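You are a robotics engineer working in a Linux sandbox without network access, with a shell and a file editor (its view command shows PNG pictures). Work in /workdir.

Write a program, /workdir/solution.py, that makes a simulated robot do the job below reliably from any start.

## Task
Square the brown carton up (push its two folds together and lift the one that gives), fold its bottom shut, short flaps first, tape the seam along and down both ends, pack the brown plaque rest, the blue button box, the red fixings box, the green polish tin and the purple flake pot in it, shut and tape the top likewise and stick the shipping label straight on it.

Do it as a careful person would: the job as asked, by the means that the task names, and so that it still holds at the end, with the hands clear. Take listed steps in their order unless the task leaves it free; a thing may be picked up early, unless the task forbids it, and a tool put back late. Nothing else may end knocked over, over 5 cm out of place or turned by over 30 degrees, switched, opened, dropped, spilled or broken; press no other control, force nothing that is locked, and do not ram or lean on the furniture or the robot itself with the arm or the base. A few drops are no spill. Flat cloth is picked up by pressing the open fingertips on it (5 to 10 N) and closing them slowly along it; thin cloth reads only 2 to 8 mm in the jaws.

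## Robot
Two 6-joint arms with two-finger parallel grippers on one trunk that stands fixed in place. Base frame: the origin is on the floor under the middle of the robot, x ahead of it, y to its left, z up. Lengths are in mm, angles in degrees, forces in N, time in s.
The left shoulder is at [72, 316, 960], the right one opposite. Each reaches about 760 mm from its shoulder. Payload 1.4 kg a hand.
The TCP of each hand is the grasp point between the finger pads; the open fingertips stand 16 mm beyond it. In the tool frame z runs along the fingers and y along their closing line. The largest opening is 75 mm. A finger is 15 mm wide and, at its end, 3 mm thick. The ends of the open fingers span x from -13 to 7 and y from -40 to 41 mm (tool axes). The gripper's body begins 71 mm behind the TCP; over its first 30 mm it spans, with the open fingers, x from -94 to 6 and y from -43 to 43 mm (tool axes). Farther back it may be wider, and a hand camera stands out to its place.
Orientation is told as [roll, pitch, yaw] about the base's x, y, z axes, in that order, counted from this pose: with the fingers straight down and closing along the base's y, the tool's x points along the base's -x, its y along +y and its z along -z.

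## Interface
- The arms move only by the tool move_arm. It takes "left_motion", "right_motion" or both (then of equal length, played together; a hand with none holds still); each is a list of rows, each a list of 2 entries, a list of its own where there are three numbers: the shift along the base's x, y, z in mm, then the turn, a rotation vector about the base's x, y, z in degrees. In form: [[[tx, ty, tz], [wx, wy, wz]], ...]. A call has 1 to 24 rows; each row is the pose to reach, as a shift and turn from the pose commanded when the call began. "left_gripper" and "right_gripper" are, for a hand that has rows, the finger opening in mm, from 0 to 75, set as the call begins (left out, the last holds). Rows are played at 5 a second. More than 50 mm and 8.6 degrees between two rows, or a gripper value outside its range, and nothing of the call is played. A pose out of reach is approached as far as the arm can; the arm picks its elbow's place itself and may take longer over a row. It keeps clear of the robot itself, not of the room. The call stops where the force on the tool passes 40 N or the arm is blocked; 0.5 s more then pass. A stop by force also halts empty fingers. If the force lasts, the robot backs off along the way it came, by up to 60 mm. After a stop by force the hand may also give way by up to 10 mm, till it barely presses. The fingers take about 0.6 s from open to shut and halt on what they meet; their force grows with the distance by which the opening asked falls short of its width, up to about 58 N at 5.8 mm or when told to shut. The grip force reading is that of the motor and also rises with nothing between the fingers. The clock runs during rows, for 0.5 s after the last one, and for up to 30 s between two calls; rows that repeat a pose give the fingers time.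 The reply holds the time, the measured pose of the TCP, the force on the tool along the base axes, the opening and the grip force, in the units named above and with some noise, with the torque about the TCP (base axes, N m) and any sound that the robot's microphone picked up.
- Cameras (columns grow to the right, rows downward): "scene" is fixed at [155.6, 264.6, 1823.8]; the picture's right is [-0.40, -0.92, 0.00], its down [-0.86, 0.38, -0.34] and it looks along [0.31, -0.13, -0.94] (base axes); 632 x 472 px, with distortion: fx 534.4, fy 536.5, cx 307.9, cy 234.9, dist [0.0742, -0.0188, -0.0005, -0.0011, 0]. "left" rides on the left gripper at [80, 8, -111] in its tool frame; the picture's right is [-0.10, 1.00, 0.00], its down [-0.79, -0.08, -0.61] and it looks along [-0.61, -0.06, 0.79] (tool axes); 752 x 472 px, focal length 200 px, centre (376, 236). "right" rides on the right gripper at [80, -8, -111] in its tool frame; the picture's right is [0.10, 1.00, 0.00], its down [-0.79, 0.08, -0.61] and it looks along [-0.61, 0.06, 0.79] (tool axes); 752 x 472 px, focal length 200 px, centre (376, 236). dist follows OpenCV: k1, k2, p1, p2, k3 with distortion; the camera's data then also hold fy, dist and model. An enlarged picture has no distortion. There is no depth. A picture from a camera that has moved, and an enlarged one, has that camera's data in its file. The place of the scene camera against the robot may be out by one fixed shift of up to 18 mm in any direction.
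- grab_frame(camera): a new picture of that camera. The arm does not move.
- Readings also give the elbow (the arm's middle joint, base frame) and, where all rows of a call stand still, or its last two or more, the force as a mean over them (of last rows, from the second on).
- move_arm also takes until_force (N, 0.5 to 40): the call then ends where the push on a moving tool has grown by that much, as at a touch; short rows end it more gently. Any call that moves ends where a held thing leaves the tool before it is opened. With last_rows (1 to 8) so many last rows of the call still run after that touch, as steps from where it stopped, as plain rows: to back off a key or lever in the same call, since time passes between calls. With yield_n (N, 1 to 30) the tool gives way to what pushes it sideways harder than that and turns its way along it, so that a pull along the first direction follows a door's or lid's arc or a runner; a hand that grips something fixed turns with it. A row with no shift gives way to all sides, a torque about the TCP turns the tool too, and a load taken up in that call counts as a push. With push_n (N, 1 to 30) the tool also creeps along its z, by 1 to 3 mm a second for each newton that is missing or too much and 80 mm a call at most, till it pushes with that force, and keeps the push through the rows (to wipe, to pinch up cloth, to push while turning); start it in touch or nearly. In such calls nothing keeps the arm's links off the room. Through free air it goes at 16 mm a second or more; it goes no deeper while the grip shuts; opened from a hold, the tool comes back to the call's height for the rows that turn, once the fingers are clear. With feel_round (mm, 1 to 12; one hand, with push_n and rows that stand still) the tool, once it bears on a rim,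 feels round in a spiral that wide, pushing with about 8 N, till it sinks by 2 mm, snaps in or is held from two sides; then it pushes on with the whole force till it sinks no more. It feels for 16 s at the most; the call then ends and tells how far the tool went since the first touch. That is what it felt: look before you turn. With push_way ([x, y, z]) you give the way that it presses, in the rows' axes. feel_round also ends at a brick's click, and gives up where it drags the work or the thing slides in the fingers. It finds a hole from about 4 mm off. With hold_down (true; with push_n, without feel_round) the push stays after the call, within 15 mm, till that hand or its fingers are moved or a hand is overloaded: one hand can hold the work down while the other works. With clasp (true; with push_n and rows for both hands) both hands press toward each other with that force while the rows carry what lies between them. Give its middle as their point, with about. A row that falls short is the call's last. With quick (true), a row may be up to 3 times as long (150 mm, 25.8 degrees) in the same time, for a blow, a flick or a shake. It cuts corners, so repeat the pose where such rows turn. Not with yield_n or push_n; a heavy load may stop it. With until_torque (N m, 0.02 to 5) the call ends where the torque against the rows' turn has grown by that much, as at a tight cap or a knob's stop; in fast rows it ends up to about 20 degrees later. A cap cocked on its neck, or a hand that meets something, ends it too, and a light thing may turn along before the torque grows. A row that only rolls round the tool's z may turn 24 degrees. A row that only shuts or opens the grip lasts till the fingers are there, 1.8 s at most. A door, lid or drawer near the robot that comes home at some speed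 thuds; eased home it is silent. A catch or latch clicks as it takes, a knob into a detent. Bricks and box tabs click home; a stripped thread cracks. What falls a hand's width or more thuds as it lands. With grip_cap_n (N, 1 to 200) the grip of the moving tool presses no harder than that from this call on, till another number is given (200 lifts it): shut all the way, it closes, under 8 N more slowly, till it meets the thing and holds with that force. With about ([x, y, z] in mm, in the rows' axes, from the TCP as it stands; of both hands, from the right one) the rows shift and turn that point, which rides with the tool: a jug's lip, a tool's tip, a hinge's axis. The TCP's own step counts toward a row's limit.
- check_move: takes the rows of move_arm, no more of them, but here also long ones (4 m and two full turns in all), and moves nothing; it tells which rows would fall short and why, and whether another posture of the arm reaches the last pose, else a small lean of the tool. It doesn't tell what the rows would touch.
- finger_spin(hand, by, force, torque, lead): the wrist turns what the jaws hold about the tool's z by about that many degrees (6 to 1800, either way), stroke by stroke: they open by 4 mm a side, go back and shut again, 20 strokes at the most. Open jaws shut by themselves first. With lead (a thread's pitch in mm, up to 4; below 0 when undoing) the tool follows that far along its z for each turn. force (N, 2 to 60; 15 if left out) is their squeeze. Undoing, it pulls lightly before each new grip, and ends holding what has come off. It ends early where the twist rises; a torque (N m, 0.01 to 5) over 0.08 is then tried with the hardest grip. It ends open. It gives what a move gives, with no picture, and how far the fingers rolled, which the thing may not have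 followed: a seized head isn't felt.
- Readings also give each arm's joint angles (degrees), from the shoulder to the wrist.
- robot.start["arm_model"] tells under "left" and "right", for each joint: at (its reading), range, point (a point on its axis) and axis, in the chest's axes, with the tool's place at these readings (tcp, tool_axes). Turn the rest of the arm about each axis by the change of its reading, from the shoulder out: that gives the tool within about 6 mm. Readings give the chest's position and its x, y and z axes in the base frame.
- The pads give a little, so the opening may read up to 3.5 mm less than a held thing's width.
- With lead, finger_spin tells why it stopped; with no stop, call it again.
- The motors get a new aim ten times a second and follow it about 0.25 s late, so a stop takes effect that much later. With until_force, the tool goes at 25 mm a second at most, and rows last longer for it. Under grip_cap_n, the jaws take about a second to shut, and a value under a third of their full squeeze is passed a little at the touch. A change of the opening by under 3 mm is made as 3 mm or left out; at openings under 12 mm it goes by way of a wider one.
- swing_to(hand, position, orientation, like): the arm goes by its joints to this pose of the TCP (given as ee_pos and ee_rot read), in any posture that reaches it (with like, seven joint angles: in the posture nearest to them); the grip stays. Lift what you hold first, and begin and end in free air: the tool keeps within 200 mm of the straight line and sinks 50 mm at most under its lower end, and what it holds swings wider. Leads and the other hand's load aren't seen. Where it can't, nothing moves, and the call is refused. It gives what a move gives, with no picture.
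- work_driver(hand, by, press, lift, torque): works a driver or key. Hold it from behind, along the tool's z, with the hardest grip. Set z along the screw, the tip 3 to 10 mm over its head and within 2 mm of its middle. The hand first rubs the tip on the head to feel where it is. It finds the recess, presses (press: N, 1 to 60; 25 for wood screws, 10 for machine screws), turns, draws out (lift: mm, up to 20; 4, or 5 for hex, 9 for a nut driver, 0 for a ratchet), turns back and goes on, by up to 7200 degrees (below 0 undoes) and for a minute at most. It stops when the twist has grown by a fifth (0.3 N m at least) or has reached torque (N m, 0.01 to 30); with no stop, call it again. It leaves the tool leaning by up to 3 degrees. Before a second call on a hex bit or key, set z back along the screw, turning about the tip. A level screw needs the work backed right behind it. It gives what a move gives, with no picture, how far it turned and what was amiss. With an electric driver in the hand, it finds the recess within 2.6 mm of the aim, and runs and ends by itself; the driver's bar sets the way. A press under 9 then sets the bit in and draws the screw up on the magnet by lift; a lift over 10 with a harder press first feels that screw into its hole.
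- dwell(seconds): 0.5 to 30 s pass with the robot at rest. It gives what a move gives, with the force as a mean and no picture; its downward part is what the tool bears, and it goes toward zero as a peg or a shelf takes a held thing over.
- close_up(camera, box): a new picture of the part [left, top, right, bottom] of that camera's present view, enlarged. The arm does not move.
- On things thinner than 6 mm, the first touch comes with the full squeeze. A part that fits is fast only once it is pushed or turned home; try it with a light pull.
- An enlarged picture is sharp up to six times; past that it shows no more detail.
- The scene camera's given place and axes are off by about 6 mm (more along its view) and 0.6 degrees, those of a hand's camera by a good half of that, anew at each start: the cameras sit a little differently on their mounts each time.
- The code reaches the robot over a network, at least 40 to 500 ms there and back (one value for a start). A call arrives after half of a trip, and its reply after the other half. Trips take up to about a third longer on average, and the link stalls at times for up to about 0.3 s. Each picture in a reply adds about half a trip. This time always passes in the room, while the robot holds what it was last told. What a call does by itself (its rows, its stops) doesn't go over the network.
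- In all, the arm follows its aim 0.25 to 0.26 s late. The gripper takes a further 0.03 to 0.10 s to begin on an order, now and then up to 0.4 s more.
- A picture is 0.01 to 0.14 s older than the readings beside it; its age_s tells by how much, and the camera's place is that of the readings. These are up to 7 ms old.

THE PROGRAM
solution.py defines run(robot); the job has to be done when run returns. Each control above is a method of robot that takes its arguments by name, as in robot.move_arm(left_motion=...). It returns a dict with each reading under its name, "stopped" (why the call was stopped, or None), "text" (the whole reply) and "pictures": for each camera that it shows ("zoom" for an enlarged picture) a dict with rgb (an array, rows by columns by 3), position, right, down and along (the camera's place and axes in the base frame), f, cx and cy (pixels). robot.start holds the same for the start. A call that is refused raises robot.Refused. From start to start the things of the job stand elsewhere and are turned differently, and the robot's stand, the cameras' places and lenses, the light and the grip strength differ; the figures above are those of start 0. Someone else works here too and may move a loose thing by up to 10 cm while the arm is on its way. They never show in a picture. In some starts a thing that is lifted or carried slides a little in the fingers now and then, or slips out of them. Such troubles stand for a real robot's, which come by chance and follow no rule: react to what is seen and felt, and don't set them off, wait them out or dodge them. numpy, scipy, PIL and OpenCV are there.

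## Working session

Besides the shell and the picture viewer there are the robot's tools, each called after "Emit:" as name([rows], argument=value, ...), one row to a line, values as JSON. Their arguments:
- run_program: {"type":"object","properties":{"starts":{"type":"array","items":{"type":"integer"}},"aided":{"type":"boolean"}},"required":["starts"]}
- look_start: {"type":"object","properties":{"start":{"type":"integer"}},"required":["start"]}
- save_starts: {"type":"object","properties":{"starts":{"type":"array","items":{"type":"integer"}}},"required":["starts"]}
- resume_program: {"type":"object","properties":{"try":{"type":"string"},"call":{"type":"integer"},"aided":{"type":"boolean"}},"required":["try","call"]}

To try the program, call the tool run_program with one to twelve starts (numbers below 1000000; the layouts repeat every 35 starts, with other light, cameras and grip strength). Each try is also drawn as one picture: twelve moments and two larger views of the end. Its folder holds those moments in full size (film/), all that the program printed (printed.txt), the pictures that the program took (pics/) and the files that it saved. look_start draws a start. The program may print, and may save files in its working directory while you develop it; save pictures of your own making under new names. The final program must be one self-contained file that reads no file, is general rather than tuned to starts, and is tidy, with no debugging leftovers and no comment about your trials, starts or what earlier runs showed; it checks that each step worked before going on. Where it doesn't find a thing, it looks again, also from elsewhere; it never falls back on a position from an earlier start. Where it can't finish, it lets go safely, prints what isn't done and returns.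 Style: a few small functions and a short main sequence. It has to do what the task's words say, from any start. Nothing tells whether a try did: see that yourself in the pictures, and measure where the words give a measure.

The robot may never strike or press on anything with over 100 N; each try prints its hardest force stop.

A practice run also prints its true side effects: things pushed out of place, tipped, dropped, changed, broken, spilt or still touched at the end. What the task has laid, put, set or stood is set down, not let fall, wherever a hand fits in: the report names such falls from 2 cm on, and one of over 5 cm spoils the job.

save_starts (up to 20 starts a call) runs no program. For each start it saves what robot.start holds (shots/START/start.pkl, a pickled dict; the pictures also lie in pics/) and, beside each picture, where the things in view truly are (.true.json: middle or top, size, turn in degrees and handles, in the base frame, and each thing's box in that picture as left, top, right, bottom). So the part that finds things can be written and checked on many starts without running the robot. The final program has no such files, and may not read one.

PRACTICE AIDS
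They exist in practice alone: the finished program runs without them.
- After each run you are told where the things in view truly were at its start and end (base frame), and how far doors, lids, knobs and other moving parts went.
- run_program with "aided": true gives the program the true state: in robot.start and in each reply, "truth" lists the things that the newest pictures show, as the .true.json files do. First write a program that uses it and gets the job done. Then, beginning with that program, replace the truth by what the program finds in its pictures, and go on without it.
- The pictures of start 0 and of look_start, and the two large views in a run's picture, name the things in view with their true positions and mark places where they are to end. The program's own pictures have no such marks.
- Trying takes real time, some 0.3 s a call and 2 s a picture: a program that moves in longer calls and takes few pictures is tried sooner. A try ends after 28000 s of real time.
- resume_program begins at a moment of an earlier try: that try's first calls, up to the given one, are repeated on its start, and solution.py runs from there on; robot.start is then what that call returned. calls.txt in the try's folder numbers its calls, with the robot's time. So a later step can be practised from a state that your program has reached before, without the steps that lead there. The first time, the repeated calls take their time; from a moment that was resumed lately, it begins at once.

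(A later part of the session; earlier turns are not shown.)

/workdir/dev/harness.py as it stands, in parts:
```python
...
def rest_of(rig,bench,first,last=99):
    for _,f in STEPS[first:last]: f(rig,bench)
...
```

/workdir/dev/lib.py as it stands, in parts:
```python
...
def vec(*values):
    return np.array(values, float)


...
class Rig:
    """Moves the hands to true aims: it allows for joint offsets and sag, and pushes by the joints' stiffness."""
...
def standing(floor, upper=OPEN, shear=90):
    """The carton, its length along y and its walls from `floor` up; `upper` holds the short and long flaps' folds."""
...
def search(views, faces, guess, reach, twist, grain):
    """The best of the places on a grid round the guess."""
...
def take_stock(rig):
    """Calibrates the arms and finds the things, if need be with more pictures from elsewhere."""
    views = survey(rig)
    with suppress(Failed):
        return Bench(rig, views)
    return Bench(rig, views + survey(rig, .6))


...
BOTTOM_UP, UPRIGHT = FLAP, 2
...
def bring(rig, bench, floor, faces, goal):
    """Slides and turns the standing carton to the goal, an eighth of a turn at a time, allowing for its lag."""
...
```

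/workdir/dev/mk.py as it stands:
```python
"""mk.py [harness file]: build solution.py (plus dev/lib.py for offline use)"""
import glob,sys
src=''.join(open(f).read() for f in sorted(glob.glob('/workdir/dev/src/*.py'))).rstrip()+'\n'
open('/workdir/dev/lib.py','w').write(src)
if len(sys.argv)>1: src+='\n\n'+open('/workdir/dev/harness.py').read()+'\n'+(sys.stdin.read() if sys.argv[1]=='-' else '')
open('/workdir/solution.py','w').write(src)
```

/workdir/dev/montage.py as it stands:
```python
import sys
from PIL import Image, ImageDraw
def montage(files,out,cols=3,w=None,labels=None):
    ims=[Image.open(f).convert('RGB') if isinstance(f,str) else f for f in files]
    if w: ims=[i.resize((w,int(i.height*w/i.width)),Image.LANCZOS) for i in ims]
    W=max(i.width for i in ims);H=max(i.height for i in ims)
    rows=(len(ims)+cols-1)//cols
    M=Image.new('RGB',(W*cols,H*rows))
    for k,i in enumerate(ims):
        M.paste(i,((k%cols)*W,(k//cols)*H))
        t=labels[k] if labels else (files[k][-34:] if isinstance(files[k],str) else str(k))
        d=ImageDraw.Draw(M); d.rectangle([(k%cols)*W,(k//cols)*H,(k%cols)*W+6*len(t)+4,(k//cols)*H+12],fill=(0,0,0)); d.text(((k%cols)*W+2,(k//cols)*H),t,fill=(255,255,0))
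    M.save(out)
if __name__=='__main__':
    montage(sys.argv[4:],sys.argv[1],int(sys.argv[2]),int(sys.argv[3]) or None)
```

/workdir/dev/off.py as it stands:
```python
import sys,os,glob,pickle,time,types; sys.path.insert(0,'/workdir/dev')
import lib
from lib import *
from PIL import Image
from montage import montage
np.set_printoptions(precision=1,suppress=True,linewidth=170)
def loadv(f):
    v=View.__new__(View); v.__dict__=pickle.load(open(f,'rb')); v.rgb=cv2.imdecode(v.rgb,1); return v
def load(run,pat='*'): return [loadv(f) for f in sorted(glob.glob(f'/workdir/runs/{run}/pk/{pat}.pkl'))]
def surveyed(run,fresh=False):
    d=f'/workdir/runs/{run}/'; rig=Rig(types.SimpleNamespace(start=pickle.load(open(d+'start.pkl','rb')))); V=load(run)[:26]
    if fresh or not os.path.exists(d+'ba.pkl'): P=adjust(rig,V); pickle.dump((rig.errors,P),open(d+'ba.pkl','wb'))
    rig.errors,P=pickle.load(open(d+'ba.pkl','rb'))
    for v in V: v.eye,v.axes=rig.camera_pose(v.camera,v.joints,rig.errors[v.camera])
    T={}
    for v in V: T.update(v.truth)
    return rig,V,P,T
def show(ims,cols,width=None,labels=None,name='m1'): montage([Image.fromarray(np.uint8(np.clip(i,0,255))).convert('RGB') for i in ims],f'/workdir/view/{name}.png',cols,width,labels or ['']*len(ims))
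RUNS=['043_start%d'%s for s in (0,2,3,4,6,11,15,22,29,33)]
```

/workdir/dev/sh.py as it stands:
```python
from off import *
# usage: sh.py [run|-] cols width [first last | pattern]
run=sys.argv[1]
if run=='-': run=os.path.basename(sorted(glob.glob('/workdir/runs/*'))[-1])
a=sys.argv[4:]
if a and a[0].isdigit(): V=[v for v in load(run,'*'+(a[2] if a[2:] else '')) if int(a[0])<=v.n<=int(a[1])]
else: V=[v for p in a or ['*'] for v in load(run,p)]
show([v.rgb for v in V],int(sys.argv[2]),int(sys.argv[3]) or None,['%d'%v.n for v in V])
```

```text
truly, at the start (base frame, mm): brown carton middle [415.0, 124.0, 742.0], turned -101.0 degrees; brown plaque rest middle [627.0, 360.0, 767.0], turned -135.0 degrees; brown carton inside top [371.0, 133.0, 828.0], turned -101.0 degrees; blue button box middle [489.0, 561.0, 769.0], turned -135.0 degrees; red fixings box middle [489.0, 441.0, 770.0], turned -135.0 degrees; green polish tin middle [602.0, 441.0, 766.0], turned -135.0 degrees; purple flake pot middle [565.0, 513.0, 774.0], turned -135.0 degrees; shipping label middle [393.0, -410.0, 830.0], turned -91.0 degrees; brown carton back bottom flap middle [290.0, -25.0, 752.0], turned to 0.0 degrees (shut 90.0, open 0.0); brown carton right bottom flap middle [287.0, -60.0, 745.0], turned to -0.0 degrees (shut 90.0, open 0.0); brown carton back wall middle [382.0, -43.0, 752.0], turned to 178.0 degrees (shut 90.0, open 0.0); brown carton front bottom flap middle [323.0, 142.0, 742.0], turned to 0.0 degrees (shut 90.0, open 0.0); brown carton left bottom flap middle [334.0, 176.0, 749.0], turned to 0.0 degrees (shut 90.0, open 0.0); brown carton back top flap middle [474.0, -61.0, 752.0], turned to 0.0 degrees (shut 90.0, open 0.0); brown carton left wall middle [422.0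, 158.0, 749.0], turned to 2.0 degrees (shut 90.0, open 0.0); brown carton front top flap middle [507.0, 106.0, 742.0], turned to 0.0 degrees (shut 90.0, open 0.0)
truly, at the end (base frame, mm): brown carton middle [471.0, -119.0, 792.0], turned -167.0 degrees; brown carton inside top [451.0, -35.0, 748.0], turned -167.0 degrees; shipping label middle [459.0, -73.0, 845.0], turned -77.0 degrees; brown carton right top flap middle [375.0, -53.0, 839.0], turned to 90.0 degrees (shut 90.0, open 0.0); brown carton front top flap middle [461.0, -77.0, 843.0], turned to 90.2 degrees (shut 90.0, open 0.0); red tape gun middle [436.0, -257.0, 784.0], turned -2.0 degrees; label feeder middle [419.0, -410.0, 792.0], turned -91.0 degrees; brown carton right wall middle [333.0, -63.0, 792.0], turned to 89.9 degrees (shut 90.0, open 0.0); brown carton back top flap middle [441.0, 8.0, 843.0], turned to 90.2 degrees (shut 90.0, open 0.0); packing board middle [439.0, -338.0, 747.0], turned -91.0 degrees; brown carton left top flap middle [528.0, -16.0, 839.0], turned to 90.0 degrees (shut 90.0, open 0.0); brown carton back wall middle [431.0, 50.0, 792.0], turned to 90.1 degrees (shut 90.0, open 0.0); brown carton front bottom flap middle [461.0, -77.0, 742.0], turned to 90.0 degrees (shut 90.0, open 0.0)
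truly, parts that move: brown carton back bottom flap turns from 90 (shut) to 0 (open) degrees: 0 at the start, 0 to 90.3 on the way, 90 at the end; brown carton right bottom flap turns from 90 (shut) to 0 (open) degrees: -0 at the start, -0 to 143.6 on the way, 89.7 at the end; brown carton back wall turns from 90 (shut) to 0 (open) degrees: 178 at the start, 45 to 178 on the way, 90.1 at the end; brown carton front bottom flap turns from 90 (shut) to 0 (open) degrees: 0 at the start, 0 to 90.3 on the way, 90 at the end; brown carton left bottom flap turns from 90 (shut) to 0 (open) degrees: 0 at the start, 0 to 144.1 on the way, 89.7 at the end; brown carton back top flap turns from 90 (shut) to 0 (open) degrees: 0 at the start, -0.6 to 90.3 on the way, 90.2 at the end; brown carton left wall turns from 90 (shut) to 0 (open) degrees: 2 at the start, 2 to 135 on the way, 89.9 at the end; brown carton front top flap turns from 90 (shut) to 0 (open) degrees: 0 at the start, -5.5 to 90.3 on the way, 90.2 at the end
The carton is packed, taped and labelled.

start 101: the program ran to its end; ended at 966 s after 466 calls; force stops 2, the hardest at 44 N; side effects: none; picture: runs/092_start101/film.png
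truly, at the start (base frame, mm): brown carton middle [346.0, 83.0, 742.0], turned -93.0 degrees; brown plaque rest middle [409.0, 523.0, 767.0], turned 41.0 degrees; brown carton inside top [302.0, 85.0, 828.0], turned -93.0 degrees; blue button box middle [533.0, 312.0, 769.0], turned 41.0 degrees; red fixings box middle [541.0, 432.0, 770.0], turned 41.0 degrees; green polish tin middle [428.0, 440.0, 766.0], turned 41.0 degrees; purple flake pot middle [460.0, 366.0, 774.0], turned 41.0 degrees; shipping label middle [358.0, -429.0, 830.0], turned -88.0 degrees; brown carton back bottom flap middle [243.0, -82.0, 752.0], turned to 0.0 degrees (shut 90.0, open 0.0); brown carton back wall middle [337.0, -87.0, 752.0], turned to 178.0 degrees (shut 90.0, open 0.0); brown carton front bottom flap middle [252.0, 88.0, 742.0], turned to 0.0 degrees (shut 90.0, open 0.0); brown carton left bottom flap middle [258.0, 123.0, 749.0], turned to 0.0 degrees (shut 90.0, open 0.0); brown carton left wall middle [348.0, 118.0, 749.0], turned to 2.0 degrees (shut 90.0, open 0.0); brown carton back top flap middle [430.0, -92.0, 752.0], turned to 0.0 degrees (shut 90.0, open 0.0); brown carton front top flap middle [440.0, 77.0, 742.0], turned to 0.0 degrees (shut 90.0, open 0.0); brown carton left top flap middle [438.0, 113.0, 749.0], turned to 0.0 degrees (shut 90.0, open 0.0)
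truly, at the end (base frame, mm): brown carton middle [478.0, -125.0, 792.0], turned -168.0 degrees; brown carton inside top [460.0, -40.0, 748.0], turned -168.0 degrees; blue button box middle [512.0, -6.0, 761.0], turned -168.0 degrees; shipping label middle [466.0, -74.0, 845.0], turned -77.0 degrees; red tape gun middle [401.0, -273.0, 784.0], turned 1.0 degrees; brown carton right top flap middle [383.0, -57.0, 839.0], turned to 90.0 degrees (shut 90.0, open 0.0); brown carton front top flap middle [469.0, -83.0, 843.0], turned to 90.2 degrees (shut 90.0, open 0.0); label feeder middle [384.0, -428.0, 792.0], turned -88.0 degrees; brown carton right wall middle [341.0, -66.0, 792.0], turned to 89.8 degrees (shut 90.0, open 0.0); packing board middle [401.0, -355.0, 747.0], turned -88.0 degrees; brown carton back top flap middle [450.0, 2.0, 843.0], turned to 90.2 degrees (shut 90.0, open 0.0); order board middle [488.0, 418.0, 747.0], turned 41.0 degrees; brown carton left top flap middle [537.0, -24.0, 839.0], turned to 90.0 degrees (shut 90.0, open 0.0); brown carton back wall middle [441.0, 45.0, 792.0], turned to 90.2 degrees (shut 90.0, open 0.0); brown carton front bottom flap middle [469.0, -83.0, 742.0], turned to 90.0 degrees (shut 90.0, open 0.0)
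truly, parts that move: brown carton back bottom flap turns from 90 (shut) to 0 (open) degrees: 0 at the start, 0 to 90.3 on the way, 90 at the end; brown carton back wall turns from 90 (shut) to 0 (open) degrees: 178 at the start, 45 to 178 on the way, 90.2 at the end; brown carton front bottom flap turns from 90 (shut) to 0 (open) degrees: 0 at the start, 0 to 90.3 on the way, 90 at the end; brown carton left bottom flap turns from 90 (shut) to 0 (open) degrees: 0 at the start, 0 to 144.3 on the way, 89.7 at the end; brown carton left wall turns from 90 (shut) to 0 (open) degrees: 2 at the start, 2 to 117.6 on the way, 89.8 at the end; brown carton back top flap turns from 90 (shut) to 0 (open) degrees: 0 at the start, -0.5 to 90.3 on the way, 90.2 at the end; brown carton front top flap turns from 90 (shut) to 0 (open) degrees: 0 at the start, -3.1 to 90.3 on the way, 90.2 at the end; brown carton left top flap turns from 90 (shut) to 0 (open) degrees: 0 at the start, -72.8 to 137.2 on the way, 90 at the end
Backing off: stopped in row 6 (left hand): the held thing left the tool; the commanded pose is now the measured one
Backing off: stopped in row 9 (left hand): the force on the tool passed its limit at 44 N (the readings are from after the stop); the commanded pose is now the measured one
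Backing off: stopped in row 9 (left hand): the force on the tool passed its limit at 42 N (the readings are from after the stop); the commanded pose is now the measured one
Backing off: stopped in row 4 (left hand): the held thing left the tool; the commanded pose is now the measured one
The carton is packed, taped and labelled.

start 102: the program ran to its end; ended at 841 s after 405 calls; force stops 0; side effects: none; picture: runs/092_start102/film.png
truly, at the start (base frame, mm): brown plaque rest middle [462.0, 581.0, 767.0], turned 34.0 degrees; brown carton inside top [432.0, 125.0, 828.0], turned -90.0 degrees; blue button box middle [560.0, 357.0, 769.0], turned 34.0 degrees; red fixings box middle [582.0, 475.0, 770.0], turned 34.0 degrees; green polish tin middle [471.0, 497.0, 766.0], turned 34.0 degrees; purple flake pot middle [494.0, 419.0, 774.0], turned 34.0 degrees; shipping label middle [457.0, -417.0, 830.0], turned -90.0 degrees; label feeder middle [483.0, -417.0, 792.0], turned -90.0 degrees; packing board middle [502.0, -345.0, 747.0], turned -90.0 degrees; red tape gun middle [500.0, -260.0, 784.0], turned 0.0 degrees; brown carton right bottom flap middle [387.0, -80.0, 745.0], turned to -0.0 degrees (shut 90.0, open 0.0); brown carton back bottom flap middle [383.0, -45.0, 752.0], turned to 0.0 degrees (shut 90.0, open 0.0); brown carton right wall middle [477.0, -80.0, 745.0], turned to 2.0 degrees (shut 90.0, open 0.0); brown carton back wall middle [477.0, -45.0, 752.0], turned to 178.0 degrees (shut 90.0, open 0.0)
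truly, at the end (base frame, mm): brown carton middle [462.0, -119.0, 792.0], turned -166.0 degrees; brown carton inside top [440.0, -35.0, 748.0], turned -166.0 degrees; shipping label middle [446.0, -70.0, 845.0], turned -74.0 degrees; brown carton right top flap middle [364.0, -54.0, 839.0], turned to 90.0 degrees (shut 90.0, open 0.0); brown carton front top flap middle [451.0, -77.0, 843.0], turned to 90.2 degrees (shut 90.0, open 0.0); brown carton right wall middle [322.0, -65.0, 792.0], turned to 89.9 degrees (shut 90.0, open 0.0); red tape gun middle [496.0, -260.0, 784.0], turned -1.0 degrees; label feeder middle [483.0, -417.0, 792.0], turned -90.0 degrees; brown carton back top flap middle [429.0, 7.0, 843.0], turned to 90.2 degrees (shut 90.0, open 0.0); packing board middle [502.0, -345.0, 747.0], turned -90.0 degrees; brown carton left top flap middle [516.0, -16.0, 839.0], turned to 90.0 degrees (shut 90.0, open 0.0); brown carton back wall middle [419.0, 49.0, 792.0], turned to 90.1 degrees (shut 90.0, open 0.0); brown carton front bottom flap middle [451.0, -77.0, 742.0], turned to 90.0 degrees (shut 90.0, open 0.0)
truly, parts that move: brown carton right bottom flap turns from 90 (shut) to 0 (open) degrees: -0 at the start, -0 to 146.2 on the way, 89.7 at the end; brown carton back bottom flap turns from 90 (shut) to 0 (open) degrees: 0 at the start, -1.5 to 90.3 on the way, 90 at the end; brown carton right wall turns from 90 (shut) to 0 (open) degrees: 2 at the start, 2 to 135 on the way, 89.9 at the end; brown carton back wall turns from 90 (shut) to 0 (open) degrees: 178 at the start, 45 to 178 on the way, 90.1 at the end; brown carton left wall turns from 90 (shut) to 0 (open) degrees: 2 at the start, 2 to 135 on the way, 89.9 at the end; brown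 carton left bottom flap turns from 90 (shut) to 0 (open) degrees: 0 at the start, 0 to 144.4 on the way, 89.7 at the end; brown carton left top flap turns from 90 (shut) to 0 (open) degrees: 0 at the start, -76.9 to 137.2 on the way, 90 at the end; brown carton front bottom flap turns from 90 (shut) to 0 (open) degrees: 0 at the start, -1.5 to 90.3 on the way, 90 at the end
The carton is packed, taped and labelled.

start 103: the program ran to its end; ended at 916 s after 415 calls; force stops 0; side effects: none; picture: runs/092_start103/film.png
truly, at the start (base frame, mm): brown carton middle [343.0, 144.0, 742.0], turned -66.0 degrees; brown plaque rest middle [574.0, 559.0, 767.0], turned -54.0 degrees; brown carton inside top [302.0, 126.0, 828.0], turned -66.0 degrees; blue button box middle [353.0, 455.0, 769.0], turned -54.0 degrees; red fixings box middle [472.0, 436.0, 770.0], turned -54.0 degrees; green polish tin middle [490.0, 548.0, 766.0], turned -54.0 degrees; purple flake pot middle [413.0, 523.0, 774.0], turned -54.0 degrees; shipping label middle [354.0, -387.0, 830.0], turned -86.0 degrees; brown carton front bottom flap middle [257.0, 106.0, 742.0], turned to 0.0 degrees (shut 90.0, open 0.0); brown carton left bottom flap middle [246.0, 140.0, 749.0], turned to 0.0 degrees (shut 90.0, open 0.0); brown carton back bottom flap middle [325.0, -49.0, 752.0], turned to 0.0 degrees (shut 90.0, open 0.0); brown carton left wall middle [328.0, 176.0, 749.0], turned to 2.0 degrees (shut 90.0, open 0.0); brown carton back wall middle [411.0, -12.0, 752.0], turned to 178.0 degrees (shut 90.0, open 0.0); brown carton front top flap middle [429.0, 182.0, 742.0], turned to 0.0 degrees (shut 90.0, open 0.0); brown carton left top flap middle [411.0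, 212.0, 749.0], turned to 0.0 degrees (shut 90.0, open 0.0); brown carton back top flap middle [497.0, 26.0, 752.0], turned to 0.0 degrees (shut 90.0, open 0.0)
truly, at the end (base frame, mm): brown carton middle [463.0, -124.0, 792.0], turned -167.0 degrees; brown carton inside top [444.0, -39.0, 748.0], turned -167.0 degrees; shipping label middle [446.0, -74.0, 845.0], turned -77.0 degrees; brown carton right top flap middle [367.0, -56.0, 839.0], turned to 90.0 degrees (shut 90.0, open 0.0); brown carton front top flap middle [453.0, -81.0, 843.0], turned to 90.2 degrees (shut 90.0, open 0.0); red tape gun middle [386.0, -226.0, 784.0], turned 3.0 degrees; brown carton right wall middle [325.0, -66.0, 792.0], turned to 89.9 degrees (shut 90.0, open 0.0); brown carton back top flap middle [434.0, 4.0, 843.0], turned to 90.2 degrees (shut 90.0, open 0.0); label feeder middle [380.0, -385.0, 792.0], turned -86.0 degrees; packing board middle [394.0, -312.0, 747.0], turned -86.0 degrees; brown carton left top flap middle [520.0, -21.0, 839.0], turned to 90.0 degrees (shut 90.0, open 0.0); brown carton front bottom flap middle [453.0, -81.0, 742.0], turned to 90.0 degrees (shut 90.0, open 0.0); order board middle [463.0, 491.0, 747.0], turned -54.0 degrees; brown carton back wall middle [424.0, 46.0, 792.0], turned to 90.1 degrees (shut 90.0, open 0.0)
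truly, parts that move: brown carton front bottom flap turns from 90 (shut) to 0 (open) degrees: 0 at the start, 0 to 90.3 on the way, 90 at the end; brown carton left bottom flap turns from 90 (shut) to 0 (open) degrees: 0 at the start, 0 to 143.8 on the way, 89.7 at the end; brown carton back bottom flap turns from 90 (shut) to 0 (open) degrees: 0 at the start, 0 to 90.3 on the way, 90 at the end; brown carton left wall turns from 90 (shut) to 0 (open) degrees: 2 at the start, 2 to 135 on the way, 89.9 at the end; brown carton back wall turns from 90 (shut) to 0 (open) degrees: 178 at the start, 45 to 178 on the way, 90.1 at the end; brown carton front top flap turns from 90 (shut) to 0 (open) degrees: 0 at the start, -7.4 to 90.3 on the way, 90.2 at the end; brown carton left top flap turns from 90 (shut) to 0 (open) degrees: 0 at the start, -76.6 to 137.2 on the way, 90 at the end; brown carton back top flap turns from 90 (shut) to 0 (open) degrees: 0 at the start, -0.4 to 90.3 on the way, 90.2 at the end
Backing off: stopped in row 5 (left hand): the held thing left the tool; the commanded pose is now the measured one
The carton is packed, taped and labelled.

start 104: the program ran to its end; ended at 270 s after 135 calls; force stops 1, the hardest at 51 N; side effects: none; picture: runs/092_start104/film.png
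truly, at the start (base frame, mm): brown plaque rest middle [386.0, 360.0, 767.0], turned 124.0 degrees; brown carton inside top [452.0, 117.0, 828.0], turned -95.0 degrees; blue button box middle [610.0, 456.0, 769.0], turned 124.0 degrees; red fixings box middle [492.0, 479.0, 770.0], turned 124.0 degrees; green polish tin middle [470.0, 368.0, 766.0], turned 124.0 degrees; purple flake pot middle [548.0, 391.0, 774.0], turned 124.0 degrees; shipping label middle [459.0, -413.0, 830.0], turned -85.0 degrees; brown carton back bottom flap middle [388.0, -48.0, 752.0], turned to 0.0 degrees (shut 90.0, open 0.0); brown carton right bottom flap middle [389.0, -83.0, 745.0], turned to -0.0 degrees (shut 90.0, open 0.0); order board middle [499.0, 424.0, 747.0], turned 124.0 degrees; brown carton front bottom flap middle [403.0, 122.0, 742.0], turned to 0.0 degrees (shut 90.0, open 0.0); brown carton back wall middle [481.0, -56.0, 752.0], turned to 178.0 degrees (shut 90.0, open 0.0); brown carton right wall middle [478.0, -91.0, 745.0], turned to 2.0 degrees (shut 90.0, open 0.0); brown carton left bottom flap middle [410.0, 156.0, 749.0], turned to 0.0 degrees (shut 90.0, open 0.0); brown carton left wall middle [499.0, 148.0, 749.0], turned to 2.0 degrees (shut 90.0, open 0.0); brown carton back top flap middle [575.0, -64.0, 752.0], turned to 0.0 degrees (shut 90.0, open 0.0)
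truly, at the end (base frame, mm): brown carton middle [381.0, 182.0, 882.0], turned -81.0 degrees; brown plaque rest middle [386.0, 361.0, 767.0], turned 125.0 degrees; brown carton inside top [465.0, 193.0, 929.0], turned -81.0 degrees; blue button box middle [610.0, 457.0, 769.0], turned 124.0 degrees; shipping label middle [459.0, -413.0, 830.0], turned -85.0 degrees; brown carton front bottom flap middle [385.0, 178.0, 975.0], turned to 8.6 degrees (shut 90.0, open 0.0); brown carton left bottom flap middle [440.0, 262.0, 977.0], turned to -7.7 degrees (shut 90.0, open 0.0); brown carton left wall middle [440.0, 262.0, 887.0], turned to 52.5 degrees (shut 90.0, open 0.0); brown carton back bottom flap middle [532.0, 96.0, 975.0], turned to -1.4 degrees (shut 90.0, open 0.0); brown carton left top flap middle [442.0, 265.0, 798.0], turned to 1.1 degrees (shut 90.0, open 0.0); brown carton right bottom flap middle [473.0, 18.0, 966.0], turned to 1.4 degrees (shut 90.0, open 0.0); brown carton front top flap middle [380.0, 186.0, 788.0], turned to -4.9 degrees (shut 90.0, open 0.0); brown carton back wall middle [534.0, 101.0, 882.0], turned to 127.5 degrees (shut 90.0, open 0.0); red tape gun middle [490.0, -252.0, 784.0], turned 5.0 degrees; label feeder middle [485.0, -411.0, 792.0], turned -85.0 degrees; brown carton right wall middle [475.0, 21.0, 876.0], turned to 52.5 degrees (shut 90.0, open 0.0)
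truly, parts that move: brown carton back bottom flap turns from 90 (shut) to 0 (open) degrees: 0 at the start, -1.4 to 0 on the way, -1.4 at the end; brown carton right bottom flap turns from 90 (shut) to 0 (open) degrees: -0 at the start, -0 to 1.5 on the way, 1.4 at the end; brown carton front bottom flap turns from 90 (shut) to 0 (open) degrees: 0 at the start, 0 to 11.2 on the way, 8.6 at the end; brown carton back wall turns from 90 (shut) to 0 (open) degrees: 178 at the start, 45 to 178 on the way, 127.5 at the end; brown carton right wall turns from 90 (shut) to 0 (open) degrees: 2 at the start, 2 to 135 on the way, 52.5 at the end; brown carton left bottom flap turns from 90 (shut) to 0 (open) degrees: 0 at the start, -8.4 to 0 on the way, -7.7 at the end; brown carton left wall turns from 90 (shut) to 0 (open) degrees: 2 at the start, 2 to 120.5 on the way, 52.5 at the end; brown carton back top flap turns from 90 (shut) to 0 (open) degrees: 0 at the start, 0 to 0.3 on the way, 0.3 at the end
Backing off: stopped in row 15 (right hand): the force on the tool passed its limit at 51 N (the readings are from after the stop); the commanded pose is now the measured one
Giving up: the carton is not to be seen. Not done: shut and tape its bottom, stand it upright, pack it, shut and tape its top, label it.

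start 105: the program ran to its end; ended at 872 s after 414 calls; force stops 0; side effects: none; picture: runs/092_start105/film.png
truly, at the start (base frame, mm): brown carton middle [487.0, 133.0, 742.0], turned -90.0 degrees; brown plaque rest middle [453.0, 527.0, 767.0], turned 67.0 degrees; brown carton inside top [442.0, 133.0, 828.0], turned -90.0 degrees; blue button box middle [656.0, 390.0, 769.0], turned 67.0 degrees; red fixings box middle [612.0, 502.0, 770.0], turned 67.0 degrees; green polish tin middle [506.0, 460.0, 766.0], turned 67.0 degrees; purple flake pot middle [567.0, 407.0, 774.0], turned 67.0 degrees; shipping label middle [465.0, -407.0, 830.0], turned -88.0 degrees; brown carton back bottom flap middle [394.0, -37.0, 752.0], turned to 0.0 degrees (shut 90.0, open 0.0); brown carton right bottom flap middle [398.0, -72.0, 745.0], turned to -0.0 degrees (shut 90.0, open 0.0); brown carton front bottom flap middle [393.0, 133.0, 742.0], turned to 0.0 degrees (shut 90.0, open 0.0); brown carton back wall middle [488.0, -37.0, 752.0], turned to 178.0 degrees (shut 90.0, open 0.0); brown carton left bottom flap middle [396.0, 168.0, 749.0], turned to 0.0 degrees (shut 90.0, open 0.0); brown carton left wall middle [486.0, 168.0, 749.0], turned to 2.0 degrees (shut 90.0, open 0.0); brown carton back top flap middle [582.0, -36.0, 752.0], turned to 0.0 degrees (shut 90.0, open 0.0); red tape gun middle [502.0, -248.0, 784.0], turned 2.0 degrees
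truly, at the end (base frame, mm): brown carton middle [459.0, -138.0, 792.0], turned -172.0 degrees; brown carton inside top [446.0, -52.0, 748.0], turned -172.0 degrees; blue button box middle [506.0, -16.0, 761.0], turned -171.0 degrees; shipping label middle [454.0, -92.0, 845.0], turned -81.0 degrees; brown carton right top flap middle [368.0, -63.0, 839.0], turned to 90.0 degrees (shut 90.0, open 0.0); brown carton front top flap middle [452.0, -95.0, 843.0], turned to 90.2 degrees (shut 90.0, open 0.0); brown carton right wall middle [325.0, -69.0, 792.0], turned to 89.8 degrees (shut 90.0, open 0.0); brown carton back top flap middle [439.0, -9.0, 843.0], turned to 90.2 degrees (shut 90.0, open 0.0); red tape gun middle [504.0, -251.0, 784.0], turned 1.0 degrees; brown carton left top flap middle [523.0, -40.0, 839.0], turned to 90.0 degrees (shut 90.0, open 0.0); label feeder middle [491.0, -406.0, 792.0], turned -88.0 degrees; brown carton front bottom flap middle [452.0, -95.0, 742.0], turned to 90.0 degrees (shut 90.0, open 0.0); packing board middle [507.0, -333.0, 747.0], turned -88.0 degrees; brown carton back wall middle [433.0, 34.0, 792.0], turned to 90.2 degrees (shut 90.0, open 0.0)
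truly, parts that move: brown carton back bottom flap turns from 90 (shut) to 0 (open) degrees: 0 at the start, 0 to 90.3 on the way, 90 at the end; brown carton right bottom flap turns from 90 (shut) to 0 (open) degrees: -0 at the start, -0 to 145.5 on the way, 89.7 at the end; brown carton front bottom flap turns from 90 (shut) to 0 (open) degrees: 0 at the start, 0 to 90.3 on the way, 90 at the end; brown carton back wall turns from 90 (shut) to 0 (open) degrees: 178 at the start, 45 to 178 on the way, 90.2 at the end; brown carton left bottom flap turns from 90 (shut) to 0 (open) degrees: 0 at the start, 0 to 143.2 on the way, 89.7 at the end; brown carton left wall turns from 90 (shut) to 0 (open) degrees: 2 at the start, 2 to 117.3 on the way, 89.8 at the end; brown carton back top flap turns from 90 (shut) to 0 (open) degrees: 0 at the start, -0.4 to 90.3 on the way, 90.2 at the end; brown carton left top flap turns from 90 (shut) to 0 (open) degrees: 0 at the start, -77 to 137.2 on the way, 90 at the end
The carton is packed, taped and labelled.
```

```bash
cd /workdir; cp -r dev/src dev/src_bak_092; cut -c1-200 runs/092_start104/calls.txt | sed -n '85,135p'
```

```text
85 179.2 s move_arm
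86 183.2 s move_arm
87 185.2 s move_arm
88 187.1 s move_arm
89 188.4 s move_arm
90 193.4 s move_arm
91 193.6 s close_up
92 193.8 s close_up
93 194.1 s close_up
94 199.3 s move_arm
95 202.3 s move_arm
96 203.8 s move_arm
97 206.7 s move_arm
98 206.8 s close_up
99 207.1 s close_up
100 207.3 s close_up
101 211.8 s move_arm
102 214.4 s move_arm
103 215.9 s move_arm
104 218.8 s move_arm
105 218.9 s close_up
106 219.2 s close_up
107 219.4 s close_up
108 221.8 s move_arm
109 222.0 s close_up
110 222.2 s close_up
111 222.5 s close_up
112 226.3 s move_arm
113 226.5 s close_up
114 226.7 s close_up
115 227.0 s close_up
116 240.4 s move_arm
117 241.9 s move_arm
118 243.4 s move_arm
119 246.7 s move_arm
120 247.5 s swing_to
121 248.4 s swing_to
122 248.6 s close_up
123 248.8 s close_up
124 249.1 s close_up
125 251.3 s move_arm
126 251.5 s close_up
127 251.7 s close_up
128 251.9 s close_up
129 255.7 s move_arm
130 255.8 s close_up
131 256.0 s close_up
132 256.3 s close_up
133 267.0 s move_arm
134 268.5 s move_arm
135 270.2 s move_arm
```

View /workdir/runs/092_start104/film.png

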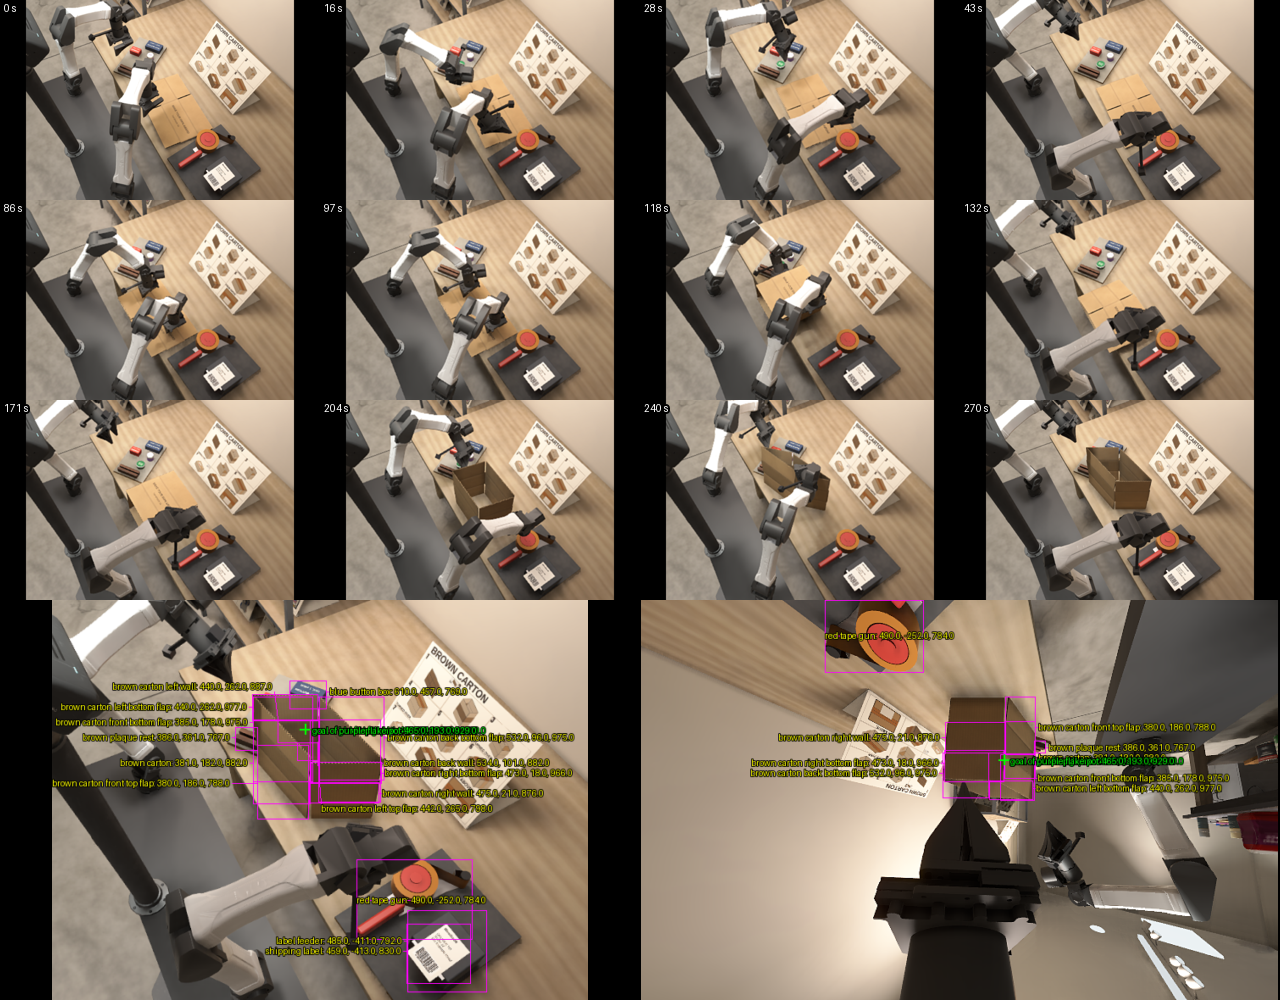

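```bash
cd /workdir/dev; ls ../runs/092_start104/pics | grep png | tail -32 | tr '\n' ' '; python sh.py 092_start104 3 480 '079*' '080*' '081*' '091*' '092*' '093*' '098*' '099*' '100*' '105*' '106*' '107*'
```

```text
072_zoom.png 073_zoom.png 083_zoom.png 084_zoom.png 085_zoom.png 098_zoom.png 099_zoom.png 100_zoom.png 113_zoom.png 114_zoom.png 115_zoom.png 121_zoom.png 122_zoom.png 123_zoom.png 129_zoom.png 130_zoom.png 131_zoom.png 133_zoom.png 134_zoom.png 135_zoom.png 137_zoom.png 138_zoom.png 139_zoom.png 147_zoom.png 148_zoom.png 149_zoom.png 151_zoom.png 152_zoom.png 153_zoom.png 156_zoom.png 157_zoom.png 158_zoom.png Traceback (most recent call last):
  File "/workdir/dev/sh.py", line 8, in <module>
    show([v.rgb for v in V],int(sys.argv[2]),int(sys.argv[3]) or None,['%d'%v.n for v in V])
    ~~~~^^^^^^^^^^^^^^^^^^^^^^^^^^^^^^^^^^^^^^^^^^^^^^^^^^^^^^^^^^^^^^^^^^^^^^^^^^^^^^^^^^^^
  File "/workdir/dev/off.py", line 18, in show
    def show(ims,cols,width=None,labels=None,name='m1'): montage([Image.fromarray(np.uint8(np.clip(i,0,255))).convert('RGB') for i in ims],f'/workdir/view/{name}.png',cols,width,labels or ['']*len(ims))
                                                         ~~~~~~~^^^^^^^^^^^^^^^^^^^^^^^^^^^^^^^^^^^^^^^^^^^^^^^^^^^^^^^^^^^^^^^^^^^^^^^^^^^^^^^^^^^^^^^^^^^^^^^^^^^^^^^^^^^^^^^^^^^^^^^^^^^^^^^^^^^^^^^^^^
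  File "/workdir/dev/montage.py", line 6, in montage
    W=max(i.width for i in ims);H=max(i.height for i in ims)
ValueError: max() iterable argument is empty
```

View /workdir/view/m1.png

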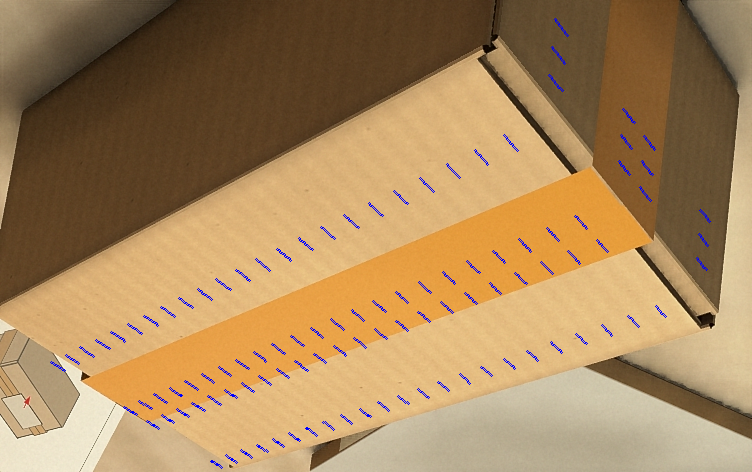

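```bash
cd /workdir/dev; cat > sp.py <<'E'
import sys,glob
from PIL import Image
from montage import montage
run,cols,w,a,b=sys.argv[1],*map(int,sys.argv[2:6])
F=[f for f in sorted(glob.glob(f'/workdir/runs/{run}/pics/*.png')) if a<=int(f.split('/')[-1][:3])<=b]
montage([Image.open(f).convert('RGB') for f in F],'/workdir/view/m1.png',cols,w,[f.split('/')[-1][:3] for f in F])
E
python sp.py 092_start104 3 450 113 135
```

```text
(no output)
```

View /workdir/view/m1.png

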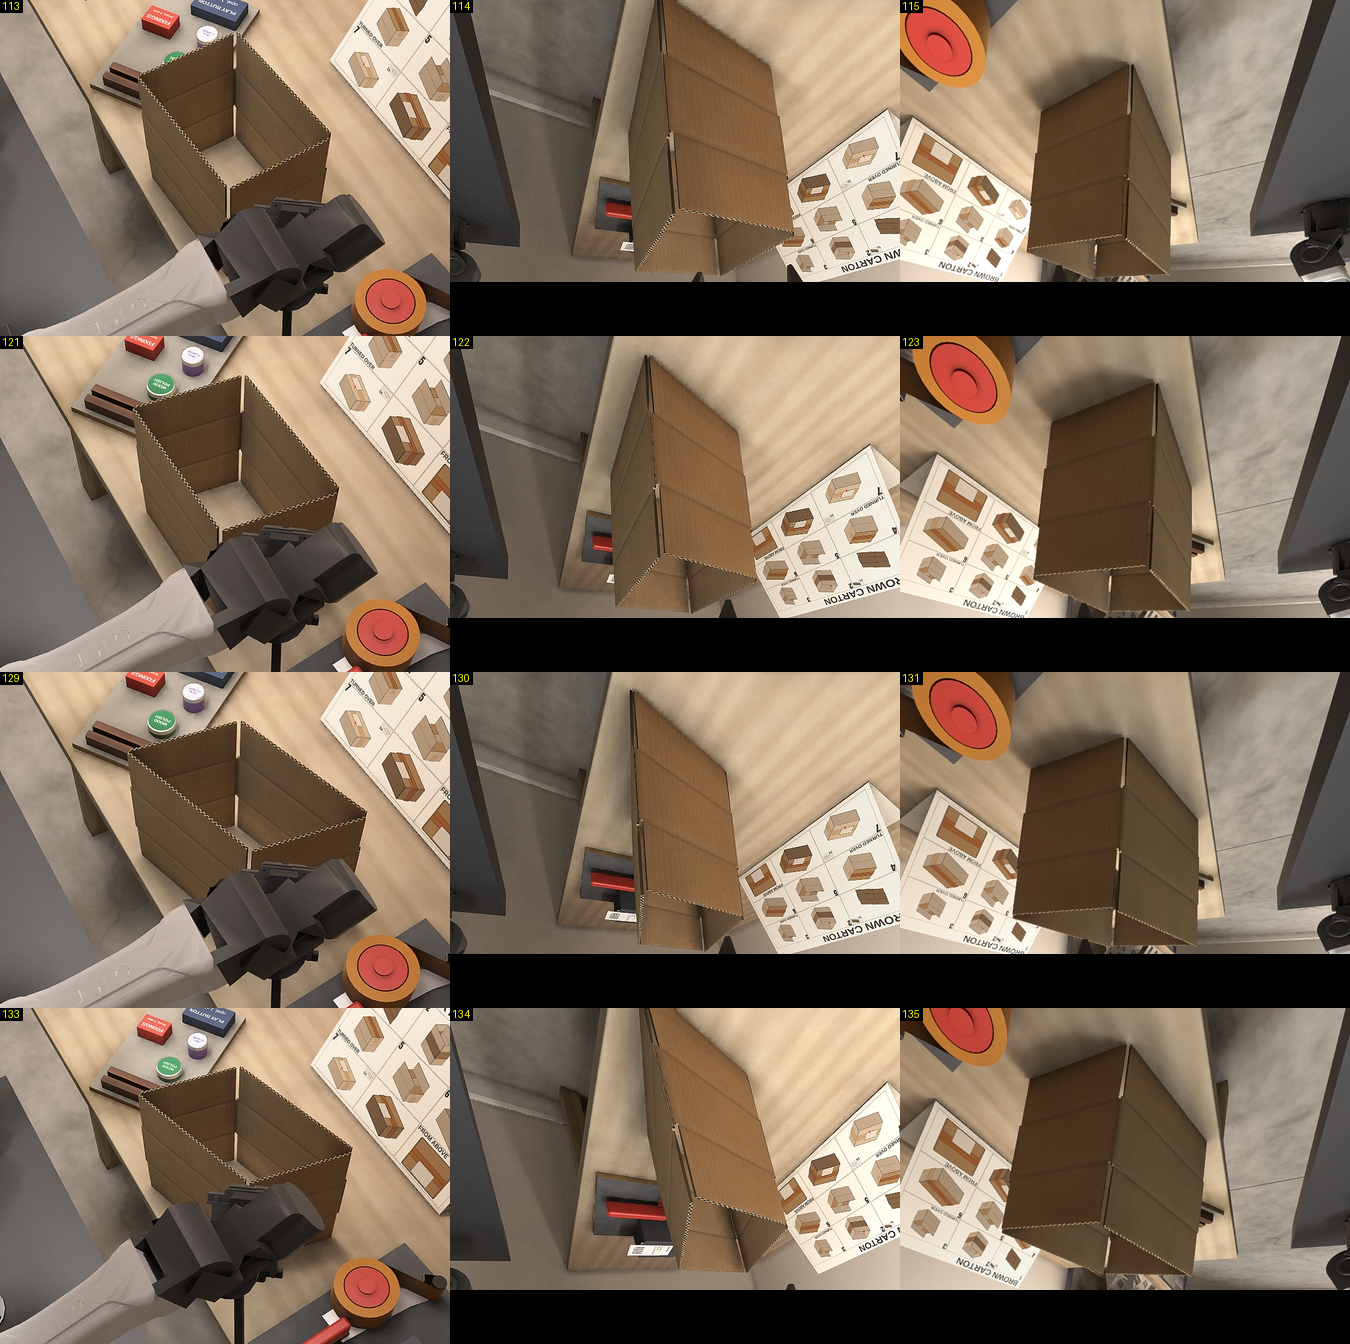

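```bash
cd /workdir; python - <<'E'
import glob,re
for run in sorted(glob.glob('runs/07[0235]_start*')):
    L=open(run+'/log.txt').read().split('\n'); on=False; out=[]; prev=''
    for l in L:
        if l.startswith('==') and 'stand_bottom_up' in l: on=True; out.append(prev)
        if l.startswith('==') and 'fold_long' in l: break
        if l.startswith('SEE'):
            m=re.search(r'carton (\S+) \[(.*?)\]',l); r=re.search(r'rw(\d+)',l)
            if m: 
                p=m.group(2).split(); prev='(%.0f,%.0f,%.0f)%s'%(*map(float,p),r.group(1) if r else '?')
                if on: out.append(prev)
        if on and l.startswith('==') and 'fold_short' in l: out.append('SF')
    print(run[5:],' '.join(out[:7]))
E
cd dev; python mk.py - <<'E'
def main(robot):
    rig=Rig(robot); bench=take_stock(rig); print({k:vec(*v) for k,v in bench.__dict__.items() if isinstance(v,Place)})
    rest_of(rig,bench,0,2)
    bring(rig, bench, BOTTOM_UP, standing(BOTTOM_UP), bench.spot)
E
```

```text
070_start0 (413,31,-2)91 (413,80,-1)92 (421,42,2)89 SF (420,42,1)88 (415,40,-44)91 (447,-42,-77)87
070_start1 (408,-21,-3)91 (412,-9,1)88 SF (411,-9,0)88 (415,-11,-44)91 (448,-45,-77)89 (453,-42,-77)87
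070_start10 (418,61,-2)90 (417,106,-4)96 (418,73,2)87 SF (418,71,2)87 (406,73,-40)87 (450,-24,-78)87
070_start11 (491,-9,-3)91 (489,27,-1)94 (498,5,2)92 SF (498,6,1)91 (459,-4,-45)90 (464,-46,-76)87
070_start13 (409,-59,-0)90 (415,-13,0)90 (419,-52,1)90 SF (417,-51,-0)89 (417,-55,-44)90 (451,-43,-79)87
070_start14 (372,-101,-4)90 (414,-55,0)89 (417,-87,2)82 SF (415,-86,-2)87 (414,-93,-43)90 (449,-46,-81)88
070_start19 (470,-95,0)90 (406,-63,1)89 (416,-92,2)87 SF (416,-92,1)88 (417,-91,-45)91 (448,-45,-79)87
070_start2 (412,-14,1)90 (411,2,-0)89 SF (409,5,-0)89 (413,0,-44)91 (447,-46,-77)87 (449,-43,-78)87
070_start3 (414,-31,-2)91 (410,-23,0)89 SF (406,-22,1)88 (414,-25,-44)90 (453,-46,-80)87
070_start33 (412,44,-3)91 (419,94,2)91 (421,61,1)90 SF (421,60,0)90 (417,58,-45)92 (446,-39,-77)87
070_start5 (411,-12,-3)91 (412,-1,1)88 SF (410,-1,1)88 (413,1,-43)91 (448,-43,-78)87
070_start7 (410,32,-1)90 (410,81,1)92 (421,46,2)95 SF (418,47,1)91 (416,44,-44)91 (444,-45,-77)91
072_start12 (413,-35,-0)90 (412,-24,-1)90 SF (409,-22,-0)89 (416,-28,-45)90 (448,-45,-79)87
072_start13 (383,-62,-2)90 (413,-14,0)89 (417,-52,1)89 SF (415,-52,0)89 (418,-56,-45)90 (448,-44,-80)87
072_start15 (409,-7,-2)90 (410,-1,0)89 SF (411,-4,0)87 (415,-5,-45)91 (439,-46,-76)87 (441,-46,-79)87
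072_start16 (402,-2,-1)91 (412,47,-0)89 (421,9,1)88 SF (418,8,1)88 (414,8,-44)91 (447,-41,-77)87
072_start17 (413,-15,-1)90 (413,11,1)88 SF (410,11,0)88 (414,1,-44)91 (446,-43,-76)87 (448,-44,-80)87
072_start18 (413,19,-2)91 (413,69,0)89 (422,33,0)91 SF (419,32,0)89 (421,28,-46)92 (443,-44,-78)88
072_start2 (412,-13,-0)90 (409,0,0)89 SF (409,-1,0)89 (414,1,-43)90 (446,-45,-78)87
072_start20 (417,-5,-2)90 (411,-0,1)88 SF (408,-1,0)88 (415,-4,-45)91 (447,-47,-78)87 (451,-44,-78)87
072_start4 (402,11,-4)91 (417,64,1)89 (422,26,1)90 SF (419,24,1)89 (416,24,-45)91 (447,-43,-78)87
072_start6 (461,-33,-1)90 (457,-20,1)87 SF (456,-19,-0)87 (435,-28,-44)90 (447,-44,-78)87
072_start8 (434,7,-2)90 (433,54,-1)91 (440,15,1)88 SF (437,12,1)88 (434,15,-44)91 (443,-45,-78)87
072_start9 (408,-11,-4)91 (413,1,0)89 SF (412,0,1)88 (417,-2,-45)91 (447,-45,-78)87
073_start21 (396,-4,0)90 (411,50,0)88 (420,12,2)87 SF (417,14,3)87 (418,8,-43)91 (447,-46,-75)88
073_start22 (409,13,-2)90 (413,68,0)89 (420,31,1)88 SF (418,29,1)88 (414,29,-44)91 (447,-43,-75)88
073_start23 (413,2,-2)90 (413,52,0)89 (420,15,1)90 SF (418,18,1)89 (413,12,-44)91 (448,-43,-76)88
073_start24 (417,-79,-1)91 (413,-33,-1)91 (420,-68,1)88 SF (420,-66,-0)89 (419,-71,-45)90 (446,-44,-80)87
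073_start25 (413,18,-2)91 (413,68,-1)89 (420,28,1)88 SF (419,27,1)88 (414,27,-44)92 (437,-45,-76)87
073_start26 (408,22,-3)91 (415,72,0)90 (417,32,2)89 SF (418,34,1)89 (416,31,-45)91 (446,-44,-77)89
073_start27 (426,22,-3)91 (434,71,-1)92 (441,35,1)90 SF (439,34,1)89 (438,32,-45)91 (443,-45,-77)87
073_start28 (410,-8,-2)91 (413,17,-1)89 (420,0,1)88 SF (417,-2,1)87 (417,-2,-45)91 (447,-46,-77)87
073_start29 (411,-8,-3)91 (409,11,0)89 (420,-1,1)88 SF (418,0,1)88 (416,-5,-44)90 (446,-46,-77)87
073_start30 (413,4,-1)90 (411,56,0)90 (420,21,2)91 SF (417,22,1)91 (412,20,-44)91 (448,-43,-77)90
073_start31 (370,4,-1)90 (412,53,-0)89 (420,16,1)88 SF (417,17,2)88 (414,14,-44)91 (449,-41,-76)87
073_start32 (411,-13,-2)91 (416,39,1)89 (423,4,1)91 SF (416,4,1)90 (421,-4,-46)91 (447,-46,-78)88
075_start10 (416,60,-2)91 (419,108,-4)96 (417,67,4)83 (416,69,-1)84 SF (414,62,-2)87 (405,75,-41)91
075_start13 (392,-64,-0)90 (415,-13,-1)91 (418,-51,0)90 SF (416,-50,0)89 (416,-54,-44)91 (449,-45,-80)87
075_start15 (408,-10,-3)90 (411,1,1)88 SF (410,-0,1)88 (412,-2,-44)91 (437,-45,-76)87 (438,-47,-79)87
075_start2 (413,-13,1)90 (410,0,1)88 SF (410,-1,1)88 (414,1,-43)90 (446,-46,-78)87 (446,-43,-78)87
075_start22 (404,17,-3)91 (414,66,0)89 (419,30,1)89 SF (417,30,0)89 (415,28,-45)91 (447,-44,-76)87
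075_start25 (414,12,-2)90 (411,67,-1)89 (421,30,1)88 SF (421,29,0)87 (414,29,-44)91 (435,-44,-77)89
075_start32 (415,-15,-2)91 (413,38,1)89 (413,4,5)96 (405,5,6)101 (422,4,0)101 SF (442,1,-7)92
075_start34 (407,3,-4)91 (426,56,3)87 (425,19,2)91 SF (424,20,2)90 (418,18,-46)91 (447,-44,-76)87
075_start4 (404,13,-3)91 (417,60,1)89 (422,24,1)94 SF (418,23,2)91 (415,23,-45)92 (448,-44,-78)87
075_start6 (462,-32,-0)91 (457,-19,1)87 SF (456,-20,1)87 (433,-24,-44)90 (444,-45,-80)87
075_start8 (434,8,-2)90 (433,57,-1)90 (440,19,2)89 SF (436,16,2)89 (439,15,-44)89 (444,-44,-77)87
075_start9 (409,-11,-3)91 (414,-1,-0)89 SF (413,-2,0)88 (418,-3,-46)91 (445,-43,-77)87 (447,-44,-80)87
```

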